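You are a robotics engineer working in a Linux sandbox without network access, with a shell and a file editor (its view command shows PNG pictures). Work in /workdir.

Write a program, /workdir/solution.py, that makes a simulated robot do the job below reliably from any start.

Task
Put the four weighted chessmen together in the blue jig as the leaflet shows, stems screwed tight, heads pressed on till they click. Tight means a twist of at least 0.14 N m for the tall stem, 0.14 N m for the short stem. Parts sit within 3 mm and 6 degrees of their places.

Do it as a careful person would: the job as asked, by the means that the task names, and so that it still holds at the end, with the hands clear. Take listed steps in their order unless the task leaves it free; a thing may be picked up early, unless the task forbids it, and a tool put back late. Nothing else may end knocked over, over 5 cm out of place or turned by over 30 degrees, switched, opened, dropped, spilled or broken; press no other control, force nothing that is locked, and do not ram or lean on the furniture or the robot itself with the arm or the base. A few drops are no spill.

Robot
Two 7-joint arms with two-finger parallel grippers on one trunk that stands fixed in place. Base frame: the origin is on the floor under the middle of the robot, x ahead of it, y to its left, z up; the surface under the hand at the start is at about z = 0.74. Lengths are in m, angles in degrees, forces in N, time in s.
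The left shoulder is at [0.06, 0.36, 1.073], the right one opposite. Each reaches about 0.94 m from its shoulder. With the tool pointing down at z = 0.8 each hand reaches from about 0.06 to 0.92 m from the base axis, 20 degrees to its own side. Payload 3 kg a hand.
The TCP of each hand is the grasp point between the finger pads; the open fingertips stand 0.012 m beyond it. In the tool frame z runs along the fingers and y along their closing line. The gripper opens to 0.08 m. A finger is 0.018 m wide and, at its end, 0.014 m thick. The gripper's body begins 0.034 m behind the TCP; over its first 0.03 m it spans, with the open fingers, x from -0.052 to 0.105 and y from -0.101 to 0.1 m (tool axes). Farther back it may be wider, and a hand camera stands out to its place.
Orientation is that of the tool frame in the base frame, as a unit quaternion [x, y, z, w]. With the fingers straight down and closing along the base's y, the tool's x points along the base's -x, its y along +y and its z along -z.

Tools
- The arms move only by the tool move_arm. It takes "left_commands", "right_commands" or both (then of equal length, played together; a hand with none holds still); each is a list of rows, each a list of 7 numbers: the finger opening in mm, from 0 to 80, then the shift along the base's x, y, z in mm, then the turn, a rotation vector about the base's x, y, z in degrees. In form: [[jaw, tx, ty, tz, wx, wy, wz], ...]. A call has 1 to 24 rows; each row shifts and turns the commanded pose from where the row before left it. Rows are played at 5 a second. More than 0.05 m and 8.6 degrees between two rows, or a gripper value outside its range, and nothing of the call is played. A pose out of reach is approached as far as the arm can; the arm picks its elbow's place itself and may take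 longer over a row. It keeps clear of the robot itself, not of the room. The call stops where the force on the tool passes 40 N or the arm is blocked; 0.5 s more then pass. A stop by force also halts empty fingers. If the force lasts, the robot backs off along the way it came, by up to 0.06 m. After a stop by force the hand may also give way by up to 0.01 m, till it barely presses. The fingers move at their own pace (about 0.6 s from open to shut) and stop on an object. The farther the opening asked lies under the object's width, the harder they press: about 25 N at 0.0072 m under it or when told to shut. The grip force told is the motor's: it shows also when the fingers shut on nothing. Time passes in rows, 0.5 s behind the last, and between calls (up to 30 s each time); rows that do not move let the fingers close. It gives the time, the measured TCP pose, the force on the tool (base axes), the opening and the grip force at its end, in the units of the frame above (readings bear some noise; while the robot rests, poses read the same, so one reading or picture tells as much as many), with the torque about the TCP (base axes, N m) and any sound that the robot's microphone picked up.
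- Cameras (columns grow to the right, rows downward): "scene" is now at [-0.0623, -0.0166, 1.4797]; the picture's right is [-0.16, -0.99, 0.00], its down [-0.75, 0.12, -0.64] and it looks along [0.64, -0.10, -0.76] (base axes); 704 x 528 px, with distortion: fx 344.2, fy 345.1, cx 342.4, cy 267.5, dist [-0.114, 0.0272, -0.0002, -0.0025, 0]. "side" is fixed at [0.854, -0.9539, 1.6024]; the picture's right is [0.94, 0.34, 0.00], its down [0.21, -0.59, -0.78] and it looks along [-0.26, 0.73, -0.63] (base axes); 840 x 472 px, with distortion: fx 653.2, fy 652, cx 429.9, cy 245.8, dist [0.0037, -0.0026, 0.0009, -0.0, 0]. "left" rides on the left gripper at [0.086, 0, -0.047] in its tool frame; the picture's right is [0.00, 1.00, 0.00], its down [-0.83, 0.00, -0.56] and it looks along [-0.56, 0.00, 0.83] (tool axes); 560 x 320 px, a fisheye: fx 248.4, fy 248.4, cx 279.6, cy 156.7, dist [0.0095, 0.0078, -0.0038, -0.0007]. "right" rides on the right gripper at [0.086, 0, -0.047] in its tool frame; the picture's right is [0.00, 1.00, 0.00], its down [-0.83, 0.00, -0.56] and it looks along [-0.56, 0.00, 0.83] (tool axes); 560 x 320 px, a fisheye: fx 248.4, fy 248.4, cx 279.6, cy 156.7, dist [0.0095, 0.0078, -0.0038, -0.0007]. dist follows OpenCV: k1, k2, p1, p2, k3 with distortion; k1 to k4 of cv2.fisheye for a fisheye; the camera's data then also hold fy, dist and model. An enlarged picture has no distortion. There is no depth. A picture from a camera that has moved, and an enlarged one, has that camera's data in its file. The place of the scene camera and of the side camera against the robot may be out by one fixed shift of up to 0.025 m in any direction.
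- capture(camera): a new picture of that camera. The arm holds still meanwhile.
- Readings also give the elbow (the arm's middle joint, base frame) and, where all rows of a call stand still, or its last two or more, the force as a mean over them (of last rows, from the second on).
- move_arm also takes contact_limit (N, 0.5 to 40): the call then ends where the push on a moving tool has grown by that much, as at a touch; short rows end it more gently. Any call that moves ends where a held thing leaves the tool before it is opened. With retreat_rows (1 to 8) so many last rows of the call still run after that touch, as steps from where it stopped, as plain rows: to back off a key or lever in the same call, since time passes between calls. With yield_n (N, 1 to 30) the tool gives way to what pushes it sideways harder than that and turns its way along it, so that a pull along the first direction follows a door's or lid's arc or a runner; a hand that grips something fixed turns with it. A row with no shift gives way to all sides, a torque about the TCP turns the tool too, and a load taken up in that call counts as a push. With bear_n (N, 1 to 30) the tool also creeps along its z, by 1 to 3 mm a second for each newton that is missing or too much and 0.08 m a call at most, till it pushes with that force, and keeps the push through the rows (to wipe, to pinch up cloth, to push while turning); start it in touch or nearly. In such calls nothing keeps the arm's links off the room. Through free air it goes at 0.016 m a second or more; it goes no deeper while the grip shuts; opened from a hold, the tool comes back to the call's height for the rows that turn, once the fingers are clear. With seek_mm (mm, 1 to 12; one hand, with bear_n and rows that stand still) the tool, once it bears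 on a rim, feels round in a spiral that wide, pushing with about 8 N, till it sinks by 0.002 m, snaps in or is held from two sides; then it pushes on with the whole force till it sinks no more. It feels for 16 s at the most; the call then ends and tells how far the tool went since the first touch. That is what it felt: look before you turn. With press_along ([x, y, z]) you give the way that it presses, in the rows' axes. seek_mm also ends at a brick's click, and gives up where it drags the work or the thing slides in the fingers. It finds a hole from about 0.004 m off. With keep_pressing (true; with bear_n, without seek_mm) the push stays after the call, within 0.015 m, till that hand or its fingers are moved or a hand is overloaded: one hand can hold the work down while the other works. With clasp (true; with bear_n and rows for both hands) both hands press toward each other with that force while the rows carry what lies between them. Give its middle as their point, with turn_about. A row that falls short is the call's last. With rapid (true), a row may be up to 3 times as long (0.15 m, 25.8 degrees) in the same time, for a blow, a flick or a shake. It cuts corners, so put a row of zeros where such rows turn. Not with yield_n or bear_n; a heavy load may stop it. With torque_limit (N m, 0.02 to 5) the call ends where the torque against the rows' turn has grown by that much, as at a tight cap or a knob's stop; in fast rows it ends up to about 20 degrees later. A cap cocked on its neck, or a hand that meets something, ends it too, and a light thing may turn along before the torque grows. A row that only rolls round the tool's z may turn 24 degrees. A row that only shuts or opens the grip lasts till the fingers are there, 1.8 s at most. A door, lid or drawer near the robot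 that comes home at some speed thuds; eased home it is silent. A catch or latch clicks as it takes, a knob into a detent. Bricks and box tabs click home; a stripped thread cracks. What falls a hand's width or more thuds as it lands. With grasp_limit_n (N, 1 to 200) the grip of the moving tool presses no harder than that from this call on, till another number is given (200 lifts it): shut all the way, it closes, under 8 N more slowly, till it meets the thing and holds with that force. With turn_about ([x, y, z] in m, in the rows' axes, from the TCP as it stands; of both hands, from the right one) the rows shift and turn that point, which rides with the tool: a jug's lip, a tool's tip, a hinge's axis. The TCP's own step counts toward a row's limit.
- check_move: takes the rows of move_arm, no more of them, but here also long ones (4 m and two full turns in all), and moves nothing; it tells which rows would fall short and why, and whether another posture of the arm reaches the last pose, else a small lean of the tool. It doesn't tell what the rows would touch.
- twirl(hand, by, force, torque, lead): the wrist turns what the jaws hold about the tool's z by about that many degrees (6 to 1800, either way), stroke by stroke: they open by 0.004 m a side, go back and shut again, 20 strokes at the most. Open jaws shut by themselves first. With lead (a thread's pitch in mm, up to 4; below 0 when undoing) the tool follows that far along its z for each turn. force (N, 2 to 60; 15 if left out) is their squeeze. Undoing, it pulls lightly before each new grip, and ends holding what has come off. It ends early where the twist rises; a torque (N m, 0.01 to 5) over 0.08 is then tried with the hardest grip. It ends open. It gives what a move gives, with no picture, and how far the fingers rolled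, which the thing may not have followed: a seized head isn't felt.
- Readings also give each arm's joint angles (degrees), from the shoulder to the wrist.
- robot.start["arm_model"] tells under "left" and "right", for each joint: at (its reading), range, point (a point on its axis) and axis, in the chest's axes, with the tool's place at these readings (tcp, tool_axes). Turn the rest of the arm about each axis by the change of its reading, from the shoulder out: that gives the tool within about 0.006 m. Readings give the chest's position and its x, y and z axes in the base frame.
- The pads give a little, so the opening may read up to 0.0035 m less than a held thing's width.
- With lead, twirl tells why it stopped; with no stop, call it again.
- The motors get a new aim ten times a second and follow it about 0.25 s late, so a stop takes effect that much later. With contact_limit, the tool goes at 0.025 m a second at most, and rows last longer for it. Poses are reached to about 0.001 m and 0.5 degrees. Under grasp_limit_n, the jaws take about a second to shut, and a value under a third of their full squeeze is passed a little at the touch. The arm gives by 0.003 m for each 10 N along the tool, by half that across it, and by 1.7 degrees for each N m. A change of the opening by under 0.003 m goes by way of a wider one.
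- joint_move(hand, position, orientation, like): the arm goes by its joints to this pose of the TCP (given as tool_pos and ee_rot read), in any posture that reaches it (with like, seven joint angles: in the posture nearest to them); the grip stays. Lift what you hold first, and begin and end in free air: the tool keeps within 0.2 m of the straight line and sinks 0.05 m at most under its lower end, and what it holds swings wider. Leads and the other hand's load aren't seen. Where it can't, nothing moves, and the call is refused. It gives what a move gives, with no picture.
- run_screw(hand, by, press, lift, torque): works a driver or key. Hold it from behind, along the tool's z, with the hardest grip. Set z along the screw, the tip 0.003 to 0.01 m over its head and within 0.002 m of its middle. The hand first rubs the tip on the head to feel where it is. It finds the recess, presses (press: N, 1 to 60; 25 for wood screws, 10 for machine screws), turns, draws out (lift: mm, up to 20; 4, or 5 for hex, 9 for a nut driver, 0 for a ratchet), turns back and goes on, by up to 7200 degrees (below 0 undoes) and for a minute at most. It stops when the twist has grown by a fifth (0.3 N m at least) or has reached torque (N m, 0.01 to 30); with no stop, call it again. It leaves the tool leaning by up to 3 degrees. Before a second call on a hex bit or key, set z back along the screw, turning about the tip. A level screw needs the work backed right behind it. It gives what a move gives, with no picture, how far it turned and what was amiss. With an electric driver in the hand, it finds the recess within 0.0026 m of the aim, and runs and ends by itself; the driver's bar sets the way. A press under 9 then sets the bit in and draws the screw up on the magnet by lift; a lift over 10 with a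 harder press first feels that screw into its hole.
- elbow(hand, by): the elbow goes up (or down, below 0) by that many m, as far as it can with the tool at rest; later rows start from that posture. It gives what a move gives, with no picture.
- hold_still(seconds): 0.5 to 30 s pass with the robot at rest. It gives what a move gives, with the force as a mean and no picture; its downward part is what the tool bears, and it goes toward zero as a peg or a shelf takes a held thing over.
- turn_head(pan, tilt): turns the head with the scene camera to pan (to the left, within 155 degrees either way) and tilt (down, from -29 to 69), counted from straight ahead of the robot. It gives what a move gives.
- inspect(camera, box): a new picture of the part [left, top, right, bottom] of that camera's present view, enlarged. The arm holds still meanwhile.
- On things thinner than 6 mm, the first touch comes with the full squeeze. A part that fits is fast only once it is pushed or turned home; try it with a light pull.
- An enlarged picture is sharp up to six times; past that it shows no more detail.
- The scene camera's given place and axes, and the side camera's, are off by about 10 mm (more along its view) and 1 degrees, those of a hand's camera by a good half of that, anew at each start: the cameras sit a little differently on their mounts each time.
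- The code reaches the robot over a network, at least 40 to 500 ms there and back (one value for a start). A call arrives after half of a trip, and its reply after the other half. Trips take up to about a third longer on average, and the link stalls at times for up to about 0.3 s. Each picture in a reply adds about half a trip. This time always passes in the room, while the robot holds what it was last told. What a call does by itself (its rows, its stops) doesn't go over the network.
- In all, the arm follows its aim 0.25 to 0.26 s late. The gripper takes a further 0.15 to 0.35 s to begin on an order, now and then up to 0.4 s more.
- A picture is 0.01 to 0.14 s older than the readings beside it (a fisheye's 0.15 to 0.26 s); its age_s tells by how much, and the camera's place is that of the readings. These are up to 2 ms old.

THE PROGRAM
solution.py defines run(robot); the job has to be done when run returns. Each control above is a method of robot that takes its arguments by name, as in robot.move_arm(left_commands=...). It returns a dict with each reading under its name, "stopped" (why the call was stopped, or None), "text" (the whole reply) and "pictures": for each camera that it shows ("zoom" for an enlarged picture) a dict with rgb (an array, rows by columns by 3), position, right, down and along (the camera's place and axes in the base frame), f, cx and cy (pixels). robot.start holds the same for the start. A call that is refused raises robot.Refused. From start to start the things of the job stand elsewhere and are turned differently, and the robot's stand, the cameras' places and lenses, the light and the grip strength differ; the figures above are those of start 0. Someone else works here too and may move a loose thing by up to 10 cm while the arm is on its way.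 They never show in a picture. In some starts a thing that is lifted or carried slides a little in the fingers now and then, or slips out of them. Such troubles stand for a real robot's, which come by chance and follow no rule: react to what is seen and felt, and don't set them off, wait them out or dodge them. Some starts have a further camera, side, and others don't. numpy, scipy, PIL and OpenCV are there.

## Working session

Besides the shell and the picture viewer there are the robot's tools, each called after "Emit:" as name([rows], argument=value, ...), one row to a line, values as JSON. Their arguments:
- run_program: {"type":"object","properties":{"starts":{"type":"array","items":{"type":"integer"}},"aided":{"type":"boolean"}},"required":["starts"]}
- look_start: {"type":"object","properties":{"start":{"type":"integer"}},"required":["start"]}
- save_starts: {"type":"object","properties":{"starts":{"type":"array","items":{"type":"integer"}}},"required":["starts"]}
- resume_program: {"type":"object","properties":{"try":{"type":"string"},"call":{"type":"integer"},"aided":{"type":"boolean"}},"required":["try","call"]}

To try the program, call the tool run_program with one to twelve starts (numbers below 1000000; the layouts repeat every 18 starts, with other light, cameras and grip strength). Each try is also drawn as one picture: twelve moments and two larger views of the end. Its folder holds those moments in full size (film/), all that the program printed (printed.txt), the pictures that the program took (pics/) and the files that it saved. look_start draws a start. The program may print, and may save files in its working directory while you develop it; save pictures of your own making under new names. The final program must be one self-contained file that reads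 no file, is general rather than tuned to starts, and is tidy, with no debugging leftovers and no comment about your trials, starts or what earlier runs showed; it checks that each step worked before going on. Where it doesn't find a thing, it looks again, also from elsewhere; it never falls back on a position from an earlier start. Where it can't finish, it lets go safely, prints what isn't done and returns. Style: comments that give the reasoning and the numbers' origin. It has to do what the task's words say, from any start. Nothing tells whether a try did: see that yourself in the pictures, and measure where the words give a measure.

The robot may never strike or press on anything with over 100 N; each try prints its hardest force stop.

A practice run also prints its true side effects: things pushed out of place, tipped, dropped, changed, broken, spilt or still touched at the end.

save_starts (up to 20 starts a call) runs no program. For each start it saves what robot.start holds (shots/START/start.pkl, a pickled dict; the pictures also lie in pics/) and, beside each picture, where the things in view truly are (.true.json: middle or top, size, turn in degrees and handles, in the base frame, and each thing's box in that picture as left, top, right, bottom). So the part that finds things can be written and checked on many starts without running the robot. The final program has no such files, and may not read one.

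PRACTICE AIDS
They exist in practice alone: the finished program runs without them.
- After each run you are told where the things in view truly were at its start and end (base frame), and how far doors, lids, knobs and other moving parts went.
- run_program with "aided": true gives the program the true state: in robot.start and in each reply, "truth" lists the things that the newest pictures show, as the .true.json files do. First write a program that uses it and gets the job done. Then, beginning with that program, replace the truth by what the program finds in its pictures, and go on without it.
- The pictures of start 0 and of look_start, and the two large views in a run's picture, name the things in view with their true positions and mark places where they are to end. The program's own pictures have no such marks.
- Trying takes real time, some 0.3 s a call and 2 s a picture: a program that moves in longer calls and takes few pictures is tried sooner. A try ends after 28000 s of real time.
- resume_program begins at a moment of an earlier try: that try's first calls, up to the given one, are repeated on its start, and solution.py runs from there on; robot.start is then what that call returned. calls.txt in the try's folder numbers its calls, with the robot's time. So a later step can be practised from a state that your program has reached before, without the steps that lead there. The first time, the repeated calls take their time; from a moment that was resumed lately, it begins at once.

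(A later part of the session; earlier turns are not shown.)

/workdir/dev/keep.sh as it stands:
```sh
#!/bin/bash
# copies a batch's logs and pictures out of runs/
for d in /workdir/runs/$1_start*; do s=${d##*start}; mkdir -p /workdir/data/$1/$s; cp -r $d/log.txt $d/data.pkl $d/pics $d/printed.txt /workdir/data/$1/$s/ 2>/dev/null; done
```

```bash
cat /tmp/mem.txt; cd /workdir; ls runs | tail -12; for d in runs/016_*; do echo $d; ls $d; tail -3 $d/log.txt 2>/dev/null| cut -c1-200; done 2>&1 | head -60
```

```text
21:21 363
21:23 616
21:25 1285
21:27 2265
21:29 2349
21:31 2341
21:33 2360
21:35 2378
21:37 2396
21:39 2360
21:41 2385
21:43 2417
21:45 2427
21:47 2391
21:49 2407
21:51 2393
21:53 2466
21:55 2424
21:57 2420
21:59 2459
22:01 2500
22:03 2454
22:05 2467
014_start8
015_start8
016_start11
016_start13
016_start14
016_start18
016_start26
016_start3
016_start33
016_start6
016_start7
016_start9
runs/016_start11
log.txt
pics
printed.txt
solution.py
1747.9   . r [ 589.1 -246.6  756.1   12.4   -0. ] F [ 0.   0.5 -0.3] Tz -0.05 o 47.4 q [ 10. 126.  11.] 
1749.2   . r [ 589.1 -246.6  756.1   12.4   -0. ] F [-0.4 -0.1  0.3] Tz -0.01 o 14.6 q [ 10. 126.  11.] 
1749.2 gripped black short stem width 15.51 opening 14.6
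runs/016_start13
log.txt
pics
printed.txt
solution.py
1347.3   . r [ 652.2 -162.8  871.9   27.7   -0.2] F [-0.6 -0.4  0.1] Tz -0.01 o 80.2 q [  3. 111.  -8.] 
1349.2   . r [681.9 -31.9 877.1  27.7  -0.1] F [-0.3 -0.1  0.5] Tz -0.03 o 80.2 q [ 4. 90.  2.] 
1350.5   . r [681.7 -31.5 877.8  27.7  -0. ] F [ 0.3 -0.2 -0.5] Tz 0.02 o 80.2 q [ 4. 89.  2.] 
runs/016_start14
log.txt
pics
printed.txt
solution.py
1687.3   . r [704.2 -74.4 915.5 -76.1 -15. ] F [-0.1 -0.2 -0.1] Tz 0.02 o 37.7 q [10. 91. 90.] 
1687.3 examined [706.5 -78.2] pic 332 3 white bishop head [713.2 -25.4 764.6] tilt 0 score 0.15 true-found [  5.8 194.4  -8.6] tilt 0
1687.3 stock 7 weakest [] rack 0.75 missing [('short stem', 'black')] [array([ 577., -228.]), array([ 561., -163.]), array([561., -86.]), array([560.,  64.]), array([670., 640.]), array([ 707., -135.]
runs/016_start18
log.txt
pics
printed.txt
solution.py
1531.2   . r [593.5  64.1 839.  -56.7  -0.1] F [ 0.1  0.  -0.4] Tz -0.03 o 37.6 q [-8. 96. 91.] 
1536.2   . r [593.9  63.8 838.7 123.5  -0.3] F [0.1 0.9 0.3] Tz -0.05 o 37.6 q [ 26.  95. -71.] 
1537.2   . r [593.8  64.1 838.8 123.4  -0.3] F [-0.7 -0.8  0.2] Tz 0.0 o 20.4 q [ 26.  95. -71.] 
runs/016_start26
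log.txt
pics
printed.txt
solution.py
1728.3   . r [594.1  14.3 839.3 115.2  -0.1] F [0.5 0.5 0.6] Tz 0.17 o 20.8 q [ 24. 103. -67.] 
1729.6   . r [594.4  14.2 839.4 114.4  -0.1] F [-1.9 -0.2  0.1] Tz 0.13 o 20.8 q [ 24. 103. -66.] 
1731.0   . r [594.4  14.3 839.4 113.3   0. ] F [0.1 0.6 0.1] Tz 0.11 o 20.8 q [ 24. 103. -65.] 
runs/016_start3
log.txt
pics
printed.txt
solution.py
1480.2   . l [ 386.6 -167.5 1000.9  -58.2    0.1] F [0.5 0.4 0. ] Tz -0.02 o 61.6 q [ 29. 108.   7.] 
1482.7   . l [ 379.4  479.8 1130.6   -0.     0.1] F [-0.8  0.2  1. ] Tz 0.01 o 61.6 q [ -0. 146. -20.] 
1491.9   . l [ 640.9  130.4 1049.7   30.   -15.2] F [ 0.5 -0.6 -0.5] Tz -0.02 o 61.6 q [25. 92. 51.] 
runs/016_start33
log.txt
pics
printed.txt
solution.py
1447.3   . r [ 593.4 -111.8  821.8   89.8   -0.5] F [ 1.3 -1.2  0.4] Tz -0.03 o 14.1 q [ 16. 118. -54.] ["stopped in row 7 (right hand): the force on the tool changed by as much as was asked; the comm
1447.3 touched at 0.07 [-0.   0.7]
1449.9   . r [ 593.7 -112.3  821.   -30.6   -0.4] F [ 3.4 -0.9  4.7] Tz 0.04 o 14.1 q [ -6. 118.  51.] 
runs/016_start6
log.txt
pics
printed.txt
```

```bash
cd /workdir; dev/keep.sh 016; for s in 3 7 9 13 6 11 14 18 26 33; do echo "== $s: $(ls data/016/$s/pics | wc -l) files; $(tail -1 data/016/$s/log.txt | cut -c1-8)"; grep -E 'TROUBLE|RESULT|DROP|CRASH|twist [0-9]' data/016/$s/log.txt | grep -v 'injected drop' | cut -c1-170; done; df -h /workdir /tmp | cat; ls -la runs/016_start3 ; ps aux | grep -c python
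```

```text
== 3: 544 files; 1491.9  
 199.4 DROP black small foot [-143.8   -6.8   26.6]
 588.7 RESULT ok black small foot 1 447
 623.3 DROP white small foot [-96.2  29.2  49.4]
1473.5 TROUBLE bishop 0 the white small foot could not be brought within reach
== 7: 548 files; 1557.4  
 197.0 DROP black small foot [-80.9 -36.3  23.4]
 729.1 TROUBLE rook 0 the right hand was stopped: stopped in row 9 (right hand): the held thing left the tool; the commanded pose is now the measured one
 892.9 RESULT ok black small foot 2 748
 919.1 DROP white small foot [-63.6   0.9  49.6]
1054.9 RESULT ok white small foot 1 162
1087.3 DROP black large foot [98.8 45.5 48.4]
== 9: 514 files; 1375.3 s
 171.1 DROP black small foot [-72.5 -10.3  30.3]
 290.8 RESULT ok black small foot 1 166
 322.5 DROP white small foot [-25.5 -24.6  29.1]
 442.8 RESULT ok white small foot 1 152
 465.3 DROP black large foot [ 12.8 -41.5  40.4]
1078.2 TROUBLE queen 0 the fingers did not find the black large foot
== 13: 348 files; 1350.5  
 726.8 DROP black small foot [-141.2    6.8   24.1]
== 6: 548 files; 1620.3  
 238.6 RESULT ok black small foot 0 98
 287.0 RESULT ok white small foot 0 48
 347.9 RESULT ok black large foot 0 61
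 392.4 RESULT ok white large foot 0 44
 441.8 RESULT ok steel small weight 0 49
 499.1 RESULT ok steel small weight 0 57
 556.8 RESULT ok steel large weight 0 58
 609.6 RESULT ok steel large weight 0 53
 646.8 DROP black short stem [-107.9   18.2   51.6]
1585.4 TROUBLE rook 2 the left hand has no way to [ 419. -113.  830.  339.    0.]
== 11: 618 files; 1749.2 g
 203.0 RESULT ok black small foot 0 63
 260.6 RESULT ok white small foot 0 58
 313.0 RESULT ok black large foot 0 52
 366.7 RESULT ok white large foot 0 54
 414.5 RESULT ok steel small weight 0 48
 463.7 RESULT ok steel small weight 0 49
 517.9 RESULT ok steel large weight 0 54
 560.3 RESULT ok steel large weight 0 42
 598.5 DROP black short stem [-145.2   53.1   37.6]
1347.1 TROUBLE rook 2 the black short stem could not be brought within reach
== 14: 672 files; 1687.3 s
 398.4 RESULT ok black small foot 0 47
 463.6 RESULT ok white small foot 0 65
 509.7 RESULT ok black large foot 0 46
 555.9 RESULT ok white large foot 0 46
 582.4 TROUBLE rook 1 the fingers did not find the steel small weight
 701.8 RESULT ok steel small weight 1 146
 765.2 RESULT ok steel small weight 0 63
 818.5 RESULT ok steel large weight 0 53
 884.2 RESULT ok steel large weight 0 66
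 910.8 DROP black short stem [-136.9   13.2   50.1]
1292.4 TROUBLE rook 2 no black short stem is to be seen
== 18: 394 files; 1537.2  
 226.7 TROUBLE ('bishop', 0) the fingers did not find the white small foot
1098.5 twist 0.25 [ 5  1  8 27 23 25 22]
1246.2 twist 0.25 [ 2  2  6 25 26 24 25]
1422.6 twist 0.35 [ 3 -2  2  8 36 33 34 29]
== 26: 322 files; 1731.0  
 872.9 twist 0.22 [-1  0  6  7 12 11 14 16 19 22 23 23 21 23 20]
1039.4 twist 0.25 [ 2  1 -2  7  7 12 16 17 19 19 22 28 22 25 24]
1193.5 twist 0.15 [-2 12 18 15 11 13 10 11 11  8  8 10  8  8  6]
1240.8 twist 0.15 [ 6 14 16 14 16 14 14 12 16 10 10 10  8  8  4]
1285.2 twist 0.15 [-3 14 17 15 15 16 11 11 14 13 11  7 10  4 10]
1329.8 twist 0.18 [ 3 15 18 13 20 19 16 14 15 15 13  9 10  8  9]
1499.4 twist 0.15 [ 5  4 -1 15 13 17 11 12 13 12  8  8 10  9 10]
1546.4 twist 0.12 [-2 -2  1 12 15 12 10 12  8 12  8 12 10  8  6]
1590.5 twist 0.15 [ 0  0  2 15 15 16 10 16 10 10 10 10  6  6  4]
1640.8 twist 0.14 [-2 -2  0 14 13 14 13 10  8 10  6  6  6  8 10]
1640.8 TROUBLE ('king', 2) the white tall stem does not come tight
1695.0 twist 0.16 [-1  0  2 18 16 15 14 11 12 15  8 11 11 11  8]
== 33: 392 files; 1449.9  
 291.5 TROUBLE ('bishop', 0) the white small foot has slipped out of the fingers
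1239.5 twist 0.23 [ 0  4  6 22 22 23 20 19 18]
1404.5 twist 0.22 [ 2  4  0  0 20 19 20 16 16 16 22 24 21 22 21]
Filesystem      Size  Used Avail Use% Mounted on
/dev/vda        252G  7.4G   74G  10% /
/dev/vda        252G  7.4G   74G  10% /
total 264
drwxr-xr-x  4 agent agent   4096 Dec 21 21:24 .
drwxr-xr-x 49 agent agent   4096 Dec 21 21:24 ..
drwxr-xr-x  2 agent agent  40960 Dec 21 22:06 .link
-rw-r--r--  1 agent agent  79570 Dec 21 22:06 log.txt
drwxr-xr-x  2 agent agent  20480 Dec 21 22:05 pics
-rw-r--r--  1 agent agent      0 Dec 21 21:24 printed.txt
-rw-r--r--  1 agent agent 103409 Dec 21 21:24 solution.py
2
```

```bash
cd /workdir; awk '$1>=985 && $1<=1245' data/016/26/log.txt | sed 's/the commanded pose now lies.*//; s/the force on the tool changed by as much as was asked/contact/' | cut -c1-230 | grep -v 'pic [0-9]' | awk 'NR>0' | head -150
```

```text
1007.9   . r [ 594.9 -138.7  817.    17.9   -0.2] F [0.5 0.3 0.3] Tz -0.01 o 32.8 q [  3. 121.   6.] ['fingers rolled: 301.0', 'strokes: 4', 'stopped: the twist at the wrist rose to the torque asked for']
1009.0   . r [ 594.9 -138.7  817.    17.9   -0.2] F [ 0.   0.5 -0.1] Tz 0.0 o 37.9 q [  3. 121.   6.] 
1009.8   . r [ 594.8 -138.4  819.2   17.9   -0.3] F [0.2 0.4 0.2] Tz -0.02 o 37.9 q [  3. 120.   6.] 
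1012.8   . r [ 594.8 -138.4  819.1  107.5    0.3] F [ 0.1 -0.4  1.2] Tz -0.01 o 37.9 q [ 20. 120. -73.] 
1013.5   . r [ 594.7 -138.3  819.   107.2   -0.2] F [-0.7  1.  -0.8] Tz -0.02 o 37.9 q [ 20. 120. -72.] 
1014.3   . r [ 594.7 -138.2  819.   107.8   -0. ] F [0.4 0.4 0.9] Tz 0.0 o 37.9 q [ 20. 120. -73.] 
1015.7   . r [ 594.7 -138.2  818.9  107.8   -0. ] F [-0.5  0.5 -0.9] Tz -0.01 o 20.9 q [ 20. 120. -73.] 
1016.7   . r [ 594.8 -138.2  818.9  107.8   -0. ] F [-0.5 -0.6 -0.5] Tz 0.0 o 20.9 q [ 20. 120. -73.] 
1017.8   . r [ 594.7 -138.2  818.9  107.8   -0. ] F [-0.1  0.7  0.8] Tz -0.01 o 20.9 q [ 20. 120. -73.] 
1018.8   . r [ 594.7 -138.2  818.9  107.8   -0. ] F [ 0.3 -0.4  0.4] Tz 0.01 o 20.9 q [ 20. 120. -73.] 
1019.9   . r [ 594.7 -138.2  818.9  107.8   -0. ] F [-0.3 -0.7 -0.7] Tz -0.03 o 20.9 q [ 20. 120. -73.] 
1021.2   . r [ 594.7 -138.2  818.9  106.8   -0. ] F [-0.5 -0.1  0.7] Tz 0.01 o 20.9 q [ 20. 120. -72.] 
1022.6   . r [ 594.7 -138.2  818.9  105.8   -0. ] F [-0.7  0.1  0. ] Tz 0.0 o 20.9 q [ 20. 120. -71.] 
1024.0   . r [ 594.6 -138.2  818.9  104.8   -0. ] F [-0.2  1.  -0.3] Tz -0.03 o 20.9 q [ 19. 120. -70.] 
1025.3   . r [ 594.5 -138.2  818.9  104.     0.1] F [ 0.   1.6 -0.3] Tz 0.06 o 20.9 q [ 19. 120. -70.] 
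1026.7   . r [ 594.4 -137.9  819.   102.6   -0.1] F [-1.4  0.2  0. ] Tz 0.06 o 20.8 q [ 19. 120. -68.] 
1028.0   . r [ 594.4 -137.9  819.   101.9   -0.1] F [0.5 0.4 0. ] Tz 0.11 o 20.8 q [ 19. 120. -68.] 
1029.4   . r [ 594.4 -137.9  819.   100.9   -0.1] F [ 0.1 -0.6  0.8] Tz 0.15 o 20.8 q [ 18. 120. -67.] 
1030.8   . r [ 594.3 -137.9  819.   100.    -0.1] F [ 0.2 -0.5 -0.2] Tz 0.16 o 20.8 q [ 18. 120. -66.] 
1032.1   . r [ 594.5 -138.   818.9   99.1   -0.1] F [ 0.1 -0.6 -0.2] Tz 0.18 o 20.8 q [ 18. 120. -65.] 
1033.5   . r [ 594.5 -137.9  818.9   98.     0. ] F [ 0.1 -0.2 -0.6] Tz 0.18 o 20.8 q [ 18. 120. -64.] 
1034.8   . r [ 594.5 -138.   818.9   97.     0. ] F [0.6 0.2 0.9] Tz 0.21 o 20.8 q [ 18. 120. -63.] 
1036.2   . r [ 594.5 -138.   818.9   96.     0. ] F [ 0.3 -0.2 -0.6] Tz 0.27 o 20.8 q [ 18. 120. -62.] 
1037.3   . r [ 594.4 -138.   818.9   96.     0. ] F [-1.   0.2  0.4] Tz 0.21 o 20.8 q [ 18. 120. -62.] 
1038.3   . r [ 594.4 -138.   818.9   96.     0. ] F [ 0.1 -0.1  0. ] Tz 0.24 o 20.8 q [ 18. 120. -62.] 
1039.4   . r [ 594.4 -138.   818.9   96.     0. ] F [0.3 0.4 0.1] Tz 0.23 o 20.8 q [ 18. 120. -62.] 
1039.4 twist 0.25 [ 2  1 -2  7  7 12 16 17 19 19 22 28 22 25 24]
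1040.5   . r [ 594.5 -138.   818.9   95.5    0. ] F [-0.2 -0.3 -0.6] Tz -0.01 o 36.7 q [ 18. 120. -62.] 
1041.9   . r [ 594.7 -138.2  858.    95.5    0. ] F [ 0.3 -0.1  0.3] Tz 0.03 o 36.7 q [ 20. 121. -64.] 
1042.8   . r [ 594.9 -138.3  876.    95.5    0. ] F [ 0.6 -0.4 -0.5] Tz -0.02 o 36.7 q [ 20. 121. -64.] 
1043.8   . r [ 594.9 -138.2  876.    95.5    0. ] F [-0.3 -0.9 -0.3] Tz 0.01 o 36.7 q [ 20. 121. -64.] 
1043.8 move black tall stem [ 415.5 -386.8  741. ] right [ 415.4 -386.6  794.    90.     0. ] None tilt 0.26 cost 0.0 to [594.4 -61.8 762.9] 0.0
1049.0   . r [ 415.7 -386.1  869.3   90.1    0.3] F [0.1 0.2 0.8] Tz 0.02 o 36.7 q [ 12. 164. -98.] 
1050.1   . r [ 415.7 -385.9  869.4   90.1    0.2] F [ 0.6 -0.5  0. ] Tz 0.02 o 36.7 q [ 12. 164. -97.] 
1051.8   . r [ 414.9 -386.6  857.3   90.1    0.2] F [0.7 1.2 0.4] Tz -0.01 o 36.7 q [ 12. 164. -97.] 
1055.0   . r [ 414.4 -387.   794.2   90.1    0.2] F [ 0.4  0.4 -0.2] Tz -0.01 o 36.7 q [  7. 162. -88.] 
1055.8   . r [ 414.3 -387.1  794.2   90.1    0.2] F [-0.1  0.3  0.1] Tz -0.01 o 36.7 q [  8. 163. -88.] 
1056.5   . r [ 415.3 -386.3  794.4   90.1    0.1] F [0.5 0.9 0.6] Tz -0.01 o 36.7 q [  8. 162. -88.] 
1057.3   . r [ 415.4 -386.3  794.2   90.1    0.2] F [-0.6 -0.5  0.4] Tz -0.02 o 36.7 q [  8. 162. -88.] 
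1058.0   . r [ 414.3 -386.3  794.2   90.1    0.2] F [ 0.2 -0.4  0.6] Tz 0.03 o 36.7 q [  8. 163. -88.] 
1058.8   . r [ 414.4 -386.3  794.2   90.1    0.2] F [0.1 0.7 0.6] Tz -0.01 o 36.7 q [  8. 163. -88.] 
1059.6   . r [ 414.3 -387.1  794.2   90.1    0.2] F [-0.8 -0.2 -0.4] Tz 0.04 o 36.7 q [  8. 163. -88.] 
1060.3   . r [ 415.5 -387.1  794.2   90.1    0.2] F [-0.7 -0.8  0.3] Tz 0.03 o 36.7 q [  8. 162. -88.] 
1061.1   . r [ 415.5 -386.2  794.    90.1    0.2] F [0.  0.4 0.2] Tz 0.0 o 36.7 q [  8. 162. -88.] 
1062.3   . r [ 415.5 -386.3  794.2   90.1    0.2] F [-0.8 -0.5 -0.2] Tz 0.02 o 14.4 q [  8. 162. -88.] 
1062.3 gripped black tall stem width 14.85 opening 14.4
1064.1   . r [ 414.4 -386.3  803.8   90.1    0.2] F [ 0.4  0.  -1.1] Tz 0.0 o 14.4 q [  9. 163. -90.] 
1068.9   . r [594.3 -61.2 846.3  90.5  -0.4] F [-0.5  0.7  0.2] Tz -0.01 o 14.4 q [ 15. 113. -52.] 
1070.0   . r [594.5 -61.2 846.4  90.4  -0.4] F [-0.4  0.2  0.3] Tz -0.02 o 14.4 q [ 15. 113. -52.] 
1071.4   . r [594.4 -61.1 832.7  90.4  -0.3] F [ 0.  -0.4 -0.4] Tz -0.02 o 14.4 q [ 15. 113. -52.] 
1073.4   . r [594.6 -61.2 822.5  90.4  -0.3] F [ 0.3 -0.3 -0.3] Tz 0.0 o 14.4 q [ 14. 113. -52.] ["stopped in row 7 (right hand): contact; 
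1073.4 touched at 0.32 [-0.2  0.2]
1076.0   . r [594.6 -61.6 821.4 -29.8  -0.2] F [-0.9 -0.3  4.2] Tz -0.02 o 14.4 q [ -8. 113.  54.] 
1077.6   . r [594.4 -61.7 821.4 -29.9  -0.1] F [ 0.1 -0.1 -0.2] Tz 0.01 o 38.3 q [ -8. 113.  54.] 
1078.8   . r [594.9 -61.9 837.3 -29.9  -0.1] F [-0.1  0.5 -0.2] Tz -0.01 o 38.3 q [ -8. 113.  54.] 
1083.1   . r [594.5 -61.3 839.3 114.3  -0.4] F [ 0.3 -0.6  0.4] Tz 0.02 o 38.3 q [ 19. 113. -74.] 
1083.9   . r [594.6 -61.6 839.4 114.4  -0.1] F [ 0.3 -0.4  1.1] Tz 0.0 o 38.3 q [ 20. 113. -74.] 
1085.2   . r [594.5 -61.5 839.4 113.9   0.1] F [-0.6 -0.4  0.2] Tz -0.03 o 20.3 q [ 20. 113. -74.] 
1125.9   . r [593.9 -61.8 837.  -66.1  -0.1] F [-0.2 -0.6  0.1] Tz -0.03 o 32.5 q [-15. 113.  87.] ['fingers rolled: 720.0', 'strokes: 5']
1126.9   . r [593.9 -61.8 837.  -66.1  -0.1] F [-0.5 -0.5 -0.6] Tz -0.02 o 37.6 q [-15. 113.  87.] 
1127.7   . r [593.9 -61.9 838.5 -66.1   0.1] F [0.1 0.3 0.9] Tz 0.01 o 37.6 q [-15. 114.  87.] 
1132.6   . r [594.  -61.9 838.6 114.4  -0.4] F [-1. -1.  0.] Tz -0.01 o 37.6 q [ 19. 113. -74.] 
1133.4   . r [594.1 -62.  838.7 113.8   0.2] F [ 0.1 -0.1 -0.9] Tz 0.0 o 37.6 q [ 19. 113. -74.] 
1134.6   . r [594.  -61.7 839.  113.9   0.2] F [-0.3  0.   0.3] Tz -0.01 o 20.9 q [ 19. 113. -74.] 
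1161.6   . r [594.  -62.  837.7  18.4  -0.4] F [-0.1 -0.2 -1.2] Tz -0.02 o 33.1 q [ -1. 113.  10.] ['fingers rolled: 314.0', 'strokes: 4', 'stopped: the twist at the wrist rose to the torque asked for']
1162.6   . r [594.  -62.  837.8  18.4  -0.4] F [ 0.1 -0.3 -0.4] Tz 0.0 o 38.0 q [ -1. 113.  10.] 
1163.3   . r [593.9 -61.9 839.2  18.4  -0.4] F [-0.7 -0.4 -0.5] Tz -0.01 o 38.0 q [ -1. 114.  10.] 
1166.3   . r [593.8 -61.9 838.4 114.7  -0.2] F [-0.6  0.4  0.4] Tz 0.01 o 38.0 q [ 17. 114. -75.] 
1167.1   . r [594.  -62.1 839.3 114.1  -0.1] F [ 0.1 -0.1 -0.7] Tz 0.01 o 38.0 q [ 17. 113. -75.] 
1167.8   . r [594.  -62.  839.3 114.1  -0.1] F [-0.7  0.3 -0.2] Tz 0.02 o 38.0 q [ 17. 113. -75.] 
1168.6   . r [594.6 -61.8 839.1 114.1  -0.1] F [0.2 0.2 0.1] Tz -0.01 o 38.0 q [ 17. 113. -75.] 
1169.8   . r [594.6 -61.5 839.  114.    0.3] F [-0.6  0.9  0. ] Tz -0.01 o 21.0 q [ 18. 113. -75.] 
1170.8   . r [594.6 -61.6 839.  114.    0.3] F [-0.3  0.3 -0.1] Tz 0.03 o 21.0 q [ 18. 113. -75.] 
1171.9   . r [594.6 -61.6 839.  114.    0.3] F [-0.2  0.9 -0.6] Tz 0.0 o 21.0 q [ 18. 113. -75.] 
1172.9   . r [594.6 -61.6 839.  114.    0.3] F [-0.1  0.1  0. ] Tz 0.01 o 21.0 q [ 18. 113. -75.] 
1174.0   . r [594.6 -61.6 839.  114.    0.3] F [-0.5  0.1  0.2] Tz -0.01 o 21.0 q [ 18. 113. -75.] 
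1175.3   . r [594.6 -61.7 839.  113.    0.2] F [-0.2 -0.2 -0.3] Tz -0.01 o 21.0 q [ 17. 113. -74.] 
1176.7   . r [594.5 -61.6 839.  112.3   0.2] F [ 0.5 -0.3 -0.8] Tz 0.13 o 21.0 q [ 17. 113. -74.] 
1178.1   . r [594.4 -61.6 839.  111.1   0.2] F [-0.8  0.1  0.9] Tz 0.19 o 21.0 q [ 17. 113. -73.] 
1179.4   . r [594.4 -61.6 839.  110.4   0.2] F [-0.6  0.5  0.9] Tz 0.16 o 21.0 q [ 17. 113. -72.] 
1180.8   . r [594.6 -61.6 839.1 109.1   0.2] F [-0.2  0.3 -0.2] Tz 0.12 o 21.0 q [ 17. 113. -71.] 
1182.2   . r [594.5 -61.6 839.1 108.4   0.2] F [-0.5  0.6  0. ] Tz 0.14 o 21.0 q [ 16. 113. -70.] 
1183.5   . r [595.  -61.6 839.2 107.4   0.3] F [-2.1 -0.2  0.3] Tz 0.11 o 21.0 q [ 16. 113. -70.] 
1184.9   . r [594.9 -61.6 839.2 106.1   0.1] F [-0.9 -0.1  0.5] Tz 0.12 o 21.0 q [ 16. 113. -68.] 
1186.2   . r [594.8 -61.6 839.2 105.3   0.1] F [-0.3 -0.1 -0.6] Tz 0.12 o 21.0 q [ 16. 113. -67.] 
1187.6   . r [594.7 -61.6 839.2 104.3   0.1] F [-0.8 -0.1 -1.3] Tz 0.09 o 20.9 q [ 16. 113. -66.] 
1189.0   . r [594.7 -61.5 839.2 103.4   0.1] F [ 0.1  1.2 -0.2] Tz 0.09 o 20.9 q [ 15. 113. -66.] 
1190.3   . r [594.6 -61.5 839.2 102.3   0.1] F [-0.2  0.5 -0.3] Tz 0.11 o 20.9 q [ 15. 113. -65.] 
1191.4   . r [594.6 -61.5 839.2 102.3   0.1] F [-0.4  1.  -0.2] Tz 0.09 o 20.9 q [ 15. 113. -65.] 
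1192.4   . r [594.6 -61.5 839.2 102.3   0.1] F [ 1.2 -0.1  1.2] Tz 0.09 o 20.9 q [ 15. 113. -65.] 
1193.5   . r [594.6 -61.5 839.2 102.3   0.1] F [-0.4  0.4  0.5] Tz 0.07 o 20.9 q [ 15. 113. -65.] 
1193.5 twist 0.15 [-2 12 18 15 11 13 10 11 11  8  8 10  8  8  6]
1194.7   . r [594.6 -61.5 839.2 101.8   0.1] F [ 0.  -0.6 -0.6] Tz 0.03 o 37.9 q [ 15. 113. -64.] 
1195.4   . r [594.6 -61.5 839.2 101.8   0.1] F [-1.1 -0.5  0.2] Tz 0.01 o 37.9 q [ 15. 113. -64.] 
1196.4   . r [594.5 -62.3 837.7 114.7   0.2] F [ 0.6 -0.4 -0.1] Tz -0.03 o 37.9 q [ 18. 113. -76.] 
1197.1   . r [594.7 -61.5 838.9 113.9  -0. ] F [-0.4  0.6 -0.2] Tz 0.01 o 37.9 q [ 17. 113. -75.] 
1197.9   . r [594.5 -61.6 838.8 113.9  -0. ] F [ 0.6 -0.5 -0.7] Tz 0.02 o 37.9 q [ 17. 113. -75.] 
1199.1   . r [594.5 -61.6 838.8 113.9  -0. ] F [-0.1 -0.2 -0.4] Tz -0.03 o 21.0 q [ 17. 113. -75.] 
1211.0   . r [594.4 -61.5 839.   95.7   0.2] F [ 0.1 -0.6  0.5] Tz 0.02 o 33.2 q [ 14. 113. -59.] ['fingers rolled: 8.0', 'strokes: 2', 'stopped: the twist at the wrist rose to the torque asked for']
1212.2   . r [594.4 -61.5 839.   95.7   0.2] F [-0.3 -0.3 -0.2] Tz 0.01 o 38.2 q [ 14. 113. -59.] 
1213.0   . r [594.4 -61.5 839.   95.7   0.2] F [ 0.   0.3 -0.8] Tz -0.01 o 38.2 q [ 14. 113. -59.] 
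1214.3   . r [594.6 -62.1 838.3 114.1   0.1] F [-0.3 -0.6 -0.3] Tz -0.03 o 38.2 q [ 18. 113. -75.] 
1215.5   . r [594.7 -61.8 838.3 114.1   0.1] F [-0.7  0.   1. ] Tz -0.01 o 21.0 q [ 18. 113. -75.] 
1216.6   . r [594.7 -61.8 838.3 114.1   0.1] F [-1.2  0.2  0.5] Tz 0.02 o 21.0 q [ 18. 113. -75.] 
1217.6   . r [594.7 -61.8 838.3 114.1   0.1] F [-0.1 -0.5  0. ] Tz -0.01 o 21.0 q [ 18. 113. -75.] 
1218.7   . r [594.7 -61.8 838.3 114.1   0.1] F [-0.1 -0.3 -0.4] Tz 0.02 o 21.0 q [ 18. 113. -75.] 
1219.7   . r [594.7 -61.8 838.3 114.1   0.1] F [-0.7 -0.4 -0.7] Tz -0.01 o 21.0 q [ 18. 113. -75.] 
1221.1   . r [594.6 -61.9 838.3 113.4   0.1] F [-0.3  0.3 -0.2] Tz 0.07 o 21.0 q [ 18. 113. -74.] 
1222.5   . r [594.5 -61.8 838.3 112.4  -0. ] F [-0.3  0.  -0.4] Tz 0.15 o 21.0 q [ 17. 113. -73.] 
1223.8   . r [594.4 -61.7 838.3 111.3  -0. ] F [-0.2  0.8  0.1] Tz 0.16 o 21.0 q [ 17. 113. -72.] 
1225.2   . r [594.4 -61.7 838.3 110.5   0.1] F [-0.8  0.2  0.6] Tz 0.15 o 21.0 q [ 17. 113. -72.] 
1226.5   . r [594.8 -61.6 838.4 109.3   0. ] F [-2.8  0.3  0.8] Tz 0.16 o 21.0 q [ 17. 113. -71.] 
1227.9   . r [594.7 -61.7 838.6 108.6   0. ] F [-0.6 -0.1 -0.1] Tz 0.15 o 21.0 q [ 17. 113. -70.] 
1230.0   . r [594.7 -61.6 838.7 107.5  -0. ] F [-0.3 -0.1  0. ] Tz 0.14 o 21.0 q [ 17. 113. -69.] 
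1231.4   . r [594.4 -62.2 839.  106.3   0. ] F [ 0.2  0.9 -0.3] Tz 0.13 o 21.0 q [ 16. 113. -68.] 
1232.7   . r [594.4 -62.1 839.1 105.6   0. ] F [-0.9  0.2  0.4] Tz 0.16 o 21.0 q [ 16. 113. -67.] 
1234.9   . r [594.4 -62.1 839.1 104.2   0. ] F [-0.8  0.   0. ] Tz 0.1 o 20.9 q [ 16. 113. -66.] 
1236.2   . r [594.4 -62.1 839.1 103.4   0. ] F [-0.4 -0.3 -0.3] Tz 0.11 o 20.9 q [ 16. 113. -66.] 
1237.6   . r [594.4 -62.1 839.  102.5   0. ] F [ 0.7  0.2 -0.6] Tz 0.11 o 20.9 q [ 16. 113. -65.] 
1238.7   . r [594.4 -62.1 839.  102.5   0. ] F [-0.5  0.1  0.8] Tz 0.09 o 20.9 q [ 16. 113. -65.] 
1239.7   . r [594.4 -62.1 839.  102.5   0. ] F [ 0.1 -0.6 -0.2] Tz 0.08 o 20.9 q [ 16. 113. -65.] 
1240.8   . r [594.4 -62.1 838.9 102.5   0. ] F [-0.1 -0.3 -0.1] Tz 0.04 o 20.9 q [ 16. 113. -65.] 
1240.8 twist 0.15 [ 6 14 16 14 16 14 14 12 16 10 10 10  8  8  4]
1241.9   . r [594.4 -62.1 839.  102.    0. ] F [0.1 0.1 0.3] Tz -0.02 o 37.8 q [ 16. 113. -64.] 
1242.7   . r [594.3 -62.1 839.  102.   -0.1] F [ 0.1 -0.2  0.7] Tz -0.01 o 37.8 q [ 16. 114. -64.] 
1243.7   . r [594.1 -61.8 838.5 114.2  -0. ] F [0.5 0.1 0.2] Tz 0.04 o 37.8 q [ 18. 113. -75.] 
1244.8   . r [594.4 -61.8 838.6 114.2  -0.1] F [0.3 0.2 0.4] Tz -0.02 o 21.0 q [ 18. 113. -75.] 
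```

```bash
cd /workdir; cat > dev/lg.sh <<'E'
#!/bin/bash
# lg.sh run start from to
awk -v a=${3:-0} -v b=${4:-99999} '$1>=a && $1<=b' /workdir/data/$1/$2/log.txt | grep -v '^ *[0-9.]*   \. ' | sed 's/array(\(\[[^]]*\]\))/\1/g; s/  */ /g' | cut -c1-${5:-220}
E
chmod +x dev/lg.sh; dev/lg.sh 016 13 0 9999 200; ls data/016/13/pics | head -20
```

```text
 166.7 jig [593.7 -49. 740.8] 90.02 0.9 {'scene': [-7.4, 11.5, 6.1, -0.6, -0.6, -0.3], 'left': [-2.5, -3. , -6.3, -0.6, 0.6, -0.3], 'right': [ 0.3, -0.9, 6.1, -0.2, -0.1, -0. ]}
 166.7 stock 14 weakest ['black large foot [737. 385. 741.] 0 0.60'] rack 0.76 missing [('small foot', 'black'), ('rook head', 'black')] []
 216.7 examined [ 518.2 -208.1] pic 43 3 black rook head [ 518.2 -208.1 754.8] tilt 0 score 0.59 true-found [-0.2 -0.9 -0.8] tilt 0
 216.7 stock 14 weakest ['black large foot [737. 385. 741.] 0 0.60'] rack 0.76 missing [('small foot', 'black'), ('rook head', 'black')] [[ 518., -208.], [558., -77.], [558., 69.], [622., 208.], [669.
 269.7 examined [623.1 209. ] pic 49 3 black small foot [623.1 209. 748.8] tilt 0 score 0.57 true-found [-0.1 -1. -0.8] tilt 0
 269.7 stock 14 weakest ['black large foot [737. 385. 741.] 0 0.60'] rack 0.76 missing [('small foot', 'black'), ('rook head', 'black')] [[ 518., -208.], [558., -77.], [558., 69.], [622., 208.], [669.
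 316.2 examined [558. 69.] pic 55 3 white bishop head [589.1 117.1 756.8] tilt 0 score 0.33 true-found [-188.1 35.9 -0.8] tilt 0
 316.2 stock 14 weakest ['black large foot [737. 385. 741.] 0 0.60'] rack 0.76 missing [('small foot', 'black'), ('rook head', 'black')] [[ 518., -208.], [558., -77.], [558., 69.], [622., 208.], [669.
 363.0 examined [557.6 -76.9] pic 61 3 white bishop head [555.1 -72.4 769.8] tilt 0 score 0.18 true-found [-154.1 225.4 -13.8] tilt 0
 363.0 stock 14 weakest ['black large foot [737. 385. 741.] 0 0.60'] rack 0.76 missing [('small foot', 'black'), ('rook head', 'black')] [[ 518., -208.], [558., -77.], [558., 69.], [622., 208.], [669.
 411.1 examined [706. -19.] pic 67 3 white small foot [705.2 1.1 756.8] tilt 0 score 0.25 true-found [ 55.8 188.9 -8.8] tilt 0
 411.1 stock 14 weakest ['black large foot [737. 385. 741.] 0 0.60'] rack 0.76 missing [('small foot', 'black'), ('rook head', 'black')] [[ 518., -208.], [558., -77.], [558., 69.], [622., 208.], [669.
 469.2 examined [706.3 36.7] pic 73 3 white small foot [704.9 47.7 756.8] tilt 0 score 0.29 true-found [ 56.1 142.3 -8.8] tilt 0
 469.2 stock 14 weakest ['black large foot [737. 385. 741.] 0 0.60'] rack 0.76 missing [('small foot', 'black'), ('rook head', 'black')] [[ 518., -208.], [558., -77.], [558., 69.], [622., 208.], [669.
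 518.9 examined [706. -76.] pic 79 3 white small foot [705.3 -52.6 756.8] tilt 0 score 0.24 true-found [ 55.6 242.6 -8.8] tilt 0
 518.9 stock 14 weakest ['black large foot [737. 385. 741.] 0 0.60'] rack 0.76 missing [('small foot', 'black'), ('rook head', 'black')] [[ 518., -208.], [558., -77.], [558., 69.], [622., 208.], [669.
 563.2 examined [ 706.1 -133.3] pic 85 3 white small foot [ 705.2 -145.4 756.8] tilt 0 score 0.24 true-found [ 55.8 335.4 -8.8] tilt 0
 563.2 stock 14 weakest ['black large foot [737. 385. 741.] 0 0.60'] rack 0.76 missing [('small foot', 'black'), ('rook head', 'black')] [[ 518., -208.], [558., -77.], [558., 69.], [622., 208.], [669.
 599.5 examined [860.9 454.4] pic 87 1
 599.5 stock 14 weakest ['black large foot [737. 385. 741.] 0 0.60'] rack 0.76 missing [('small foot', 'black'), ('rook head', 'black')] [[ 518., -208.], [558., -77.], [558., 69.], [622., 208.], [669.
 624.9 examined [ 858.6 -529.3] pic 89 1 black small foot [ 898.4 -529.6 762.9] tilt 74 score 0.20 true-found [-142.6 726.5 -8.3] tilt 0
 624.9 stock 14 weakest ['black large foot [737. 385. 741.] 0 0.60'] rack 0.76 missing [('small foot', 'black'), ('rook head', 'black')] [[ 518., -208.], [558., -77.], [558., 69.], [622., 208.], [669.
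 669.3 examined [669. 641.2] pic 95 3 black small foot [644.3 664.4 757.6] tilt 108 score 0.22 true-found [ -21.3 -465. 2.1] tilt 0
 669.3 stock 14 weakest ['black large foot [737. 385. 741.] 0 0.60'] rack 0.76 missing [('small foot', 'black'), ('rook head', 'black')] [[ 518., -208.], [558., -77.], [558., 69.], [622., 208.], [669.
 669.3 stock 16 weakest ['black large foot [737. 385. 741.] 0 0.60', 'black rook head [ 518. -208. 741.] 0 0.59', 'black small foot [623. 209. 741.] 0 0.57'] rack 0.76 missing [] []
 669.3 move black small foot [623. 209. 740.8] left [623.1 209. 760. 251.2 0. ] None tilt 0.08 cost 0.0 to [ 593.7 -163. 748.8] 0.0
 694.6 locate black small foot pic 98 score 0.71 moved [-0.2 -1.7 -0. ] [ 0. -0. -2.] true-found [ 0.2 0.7 -0.7] yaw 0 tilt 0
 719.0 gripped black small foot width 40.0 opening 39.1
 726.8 DROP black small foot [-141.2 6.8 24.1]
 731.9 TROUBLE rook 0 injected drop
 805.6 stock 13 weakest [] rack 0.83 missing [('small foot', 'black'), ('rook head', 'black'), ('large foot', 'black')] []
 849.6 examined [ 518.1 -208.1] pic 123 3 black rook head [ 518.1 -208.1 754.8] tilt 0 score 0.58 true-found [-0.1 -0.9 -0.8] tilt 0
 849.6 stock 13 weakest [] rack 0.83 missing [('small foot', 'black'), ('rook head', 'black'), ('large foot', 'black')] [[ 287., -572.], [ 286., -512.], [394., 642.], [468., 641.], [524., 642.], [582.
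 896.6 examined [ 597.3 -182. ] pic 129 3 black small foot [ 597.3 -182. 761.6] tilt 0 score 0.54 true-found [-0.3 -1. -0.6] tilt 0
 896.6 stock 13 weakest [] rack 0.83 missing [('small foot', 'black'), ('rook head', 'black'), ('large foot', 'black')] [[ 287., -572.], [ 286., -512.], [394., 642.], [468., 641.], [524., 642.], [582.
 951.2 examined [737.1 385.4] pic 135 3 black large foot [737.1 385.4 748.8] tilt 0 score 0.60 true-found [-0.2 -1.4 -0.8] tilt 0
 951.2 stock 13 weakest [] rack 0.83 missing [('small foot', 'black'), ('rook head', 'black'), ('large foot', 'black')] [[ 287., -572.], [ 286., -512.], [394., 642.], [468., 641.], [524., 642.], [582.
1004.8 examined [ 560. -174.] pic 141 3 black rook head [ 518.1 -208.1 754.8] tilt 0 score 0.58 true-found [-0.1 -0.9 -0.8] tilt 0
1004.8 stock 13 weakest [] rack 0.83 missing [('small foot', 'black'), ('rook head', 'black'), ('large foot', 'black')] [[ 287., -572.], [ 286., -512.], [394., 642.], [468., 641.], [524., 642.], [582.
1064.4 examined [558. 70.] pic 147 3 white bishop head [589.2 116.7 756.8] tilt 0 score 0.23 true-found [-188.2 36.3 -0.8] tilt 0
1064.4 stock 13 weakest [] rack 0.83 missing [('small foot', 'black'), ('rook head', 'black'), ('large foot', 'black')] [[ 287., -572.], [ 286., -512.], [394., 642.], [468., 641.], [524., 642.], [582.
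1106.5 examined [ 873.5 -508. ] pic 149 1 black large foot [ 895.2 -528.6 765.8] tilt 66 score 0.22 true-found [-163.7 918.8 -12.4] tilt 0
1106.5 stock 13 weakest [] rack 0.83 missing [('small foot', 'black'), ('rook head', 'black'), ('large foot', 'black')] [[ 287., -572.], [ 286., -512.], [394., 642.], [468., 641.], [524., 642.], [582.
1156.5 examined [ 706.2 -135.3] pic 155 3 white small foot [ 705.6 -139.8 756.8] tilt 0 score 0.25 true-found [-108.6 -43.2 4.2] tilt 0
1156.5 stock 13 weakest [] rack 0.83 missing [('small foot', 'black'), ('rook head', 'black'), ('large foot', 'black')] [[ 287., -572.], [ 286., -512.], [394., 642.], [468., 641.], [524., 642.], [582.
1200.2 examined [ 285.8 -512. ] pic 157 1
1200.2 stock 13 weakest [] rack 0.83 missing [('small foot', 'black'), ('rook head', 'black'), ('large foot', 'black')] [[ 287., -572.], [ 286., -512.], [394., 642.], [468., 641.], [524., 642.], [582.
1223.7 examined [ 846.4 -544.6] pic 159 1 black small foot [ 870.6 -564.3 762.2] tilt 62 score 0.24 true-found [-281.2 383.8 3.6] tilt 0
1223.7 stock 13 weakest [] rack 0.83 missing [('small foot', 'black'), ('rook head', 'black'), ('large foot', 'black')] [[ 287., -572.], [ 286., -512.], [394., 642.], [468., 641.], [524., 642.], [582.
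1270.7 examined [706. -78.] pic 165 3 white small foot [705.5 -58.6 756.8] tilt 0 score 0.26 true-found [-108.5 -124.4 4.2] tilt 0
1270.7 stock 13 weakest [] rack 0.83 missing [('small foot', 'black'), ('rook head', 'black'), ('large foot', 'black')] [[ 287., -572.], [ 286., -512.], [394., 642.], [468., 641.], [524., 642.], [582.
1318.5 examined [ 286.9 -572.3] pic 169 2
1318.5 stock 13 weakest [] rack 0.83 missing [('small foot', 'black'), ('rook head', 'black'), ('large foot', 'black')] [[ 287., -572.], [ 286., -512.], [394., 642.], [468., 641.], [524., 642.], [582.
000_left.json
000_left.png
000_right.json
000_right.png
000_scene.json
000_scene.png
000_side.json
000_side.png
011_scene.json
011_scene.png
012_zoom.json
012_zoom.png
013_zoom.json
013_zoom.png
014_zoom.json
014_zoom.png
015_zoom.json
015_zoom.png
016_zoom.json
016_zoom.png
```

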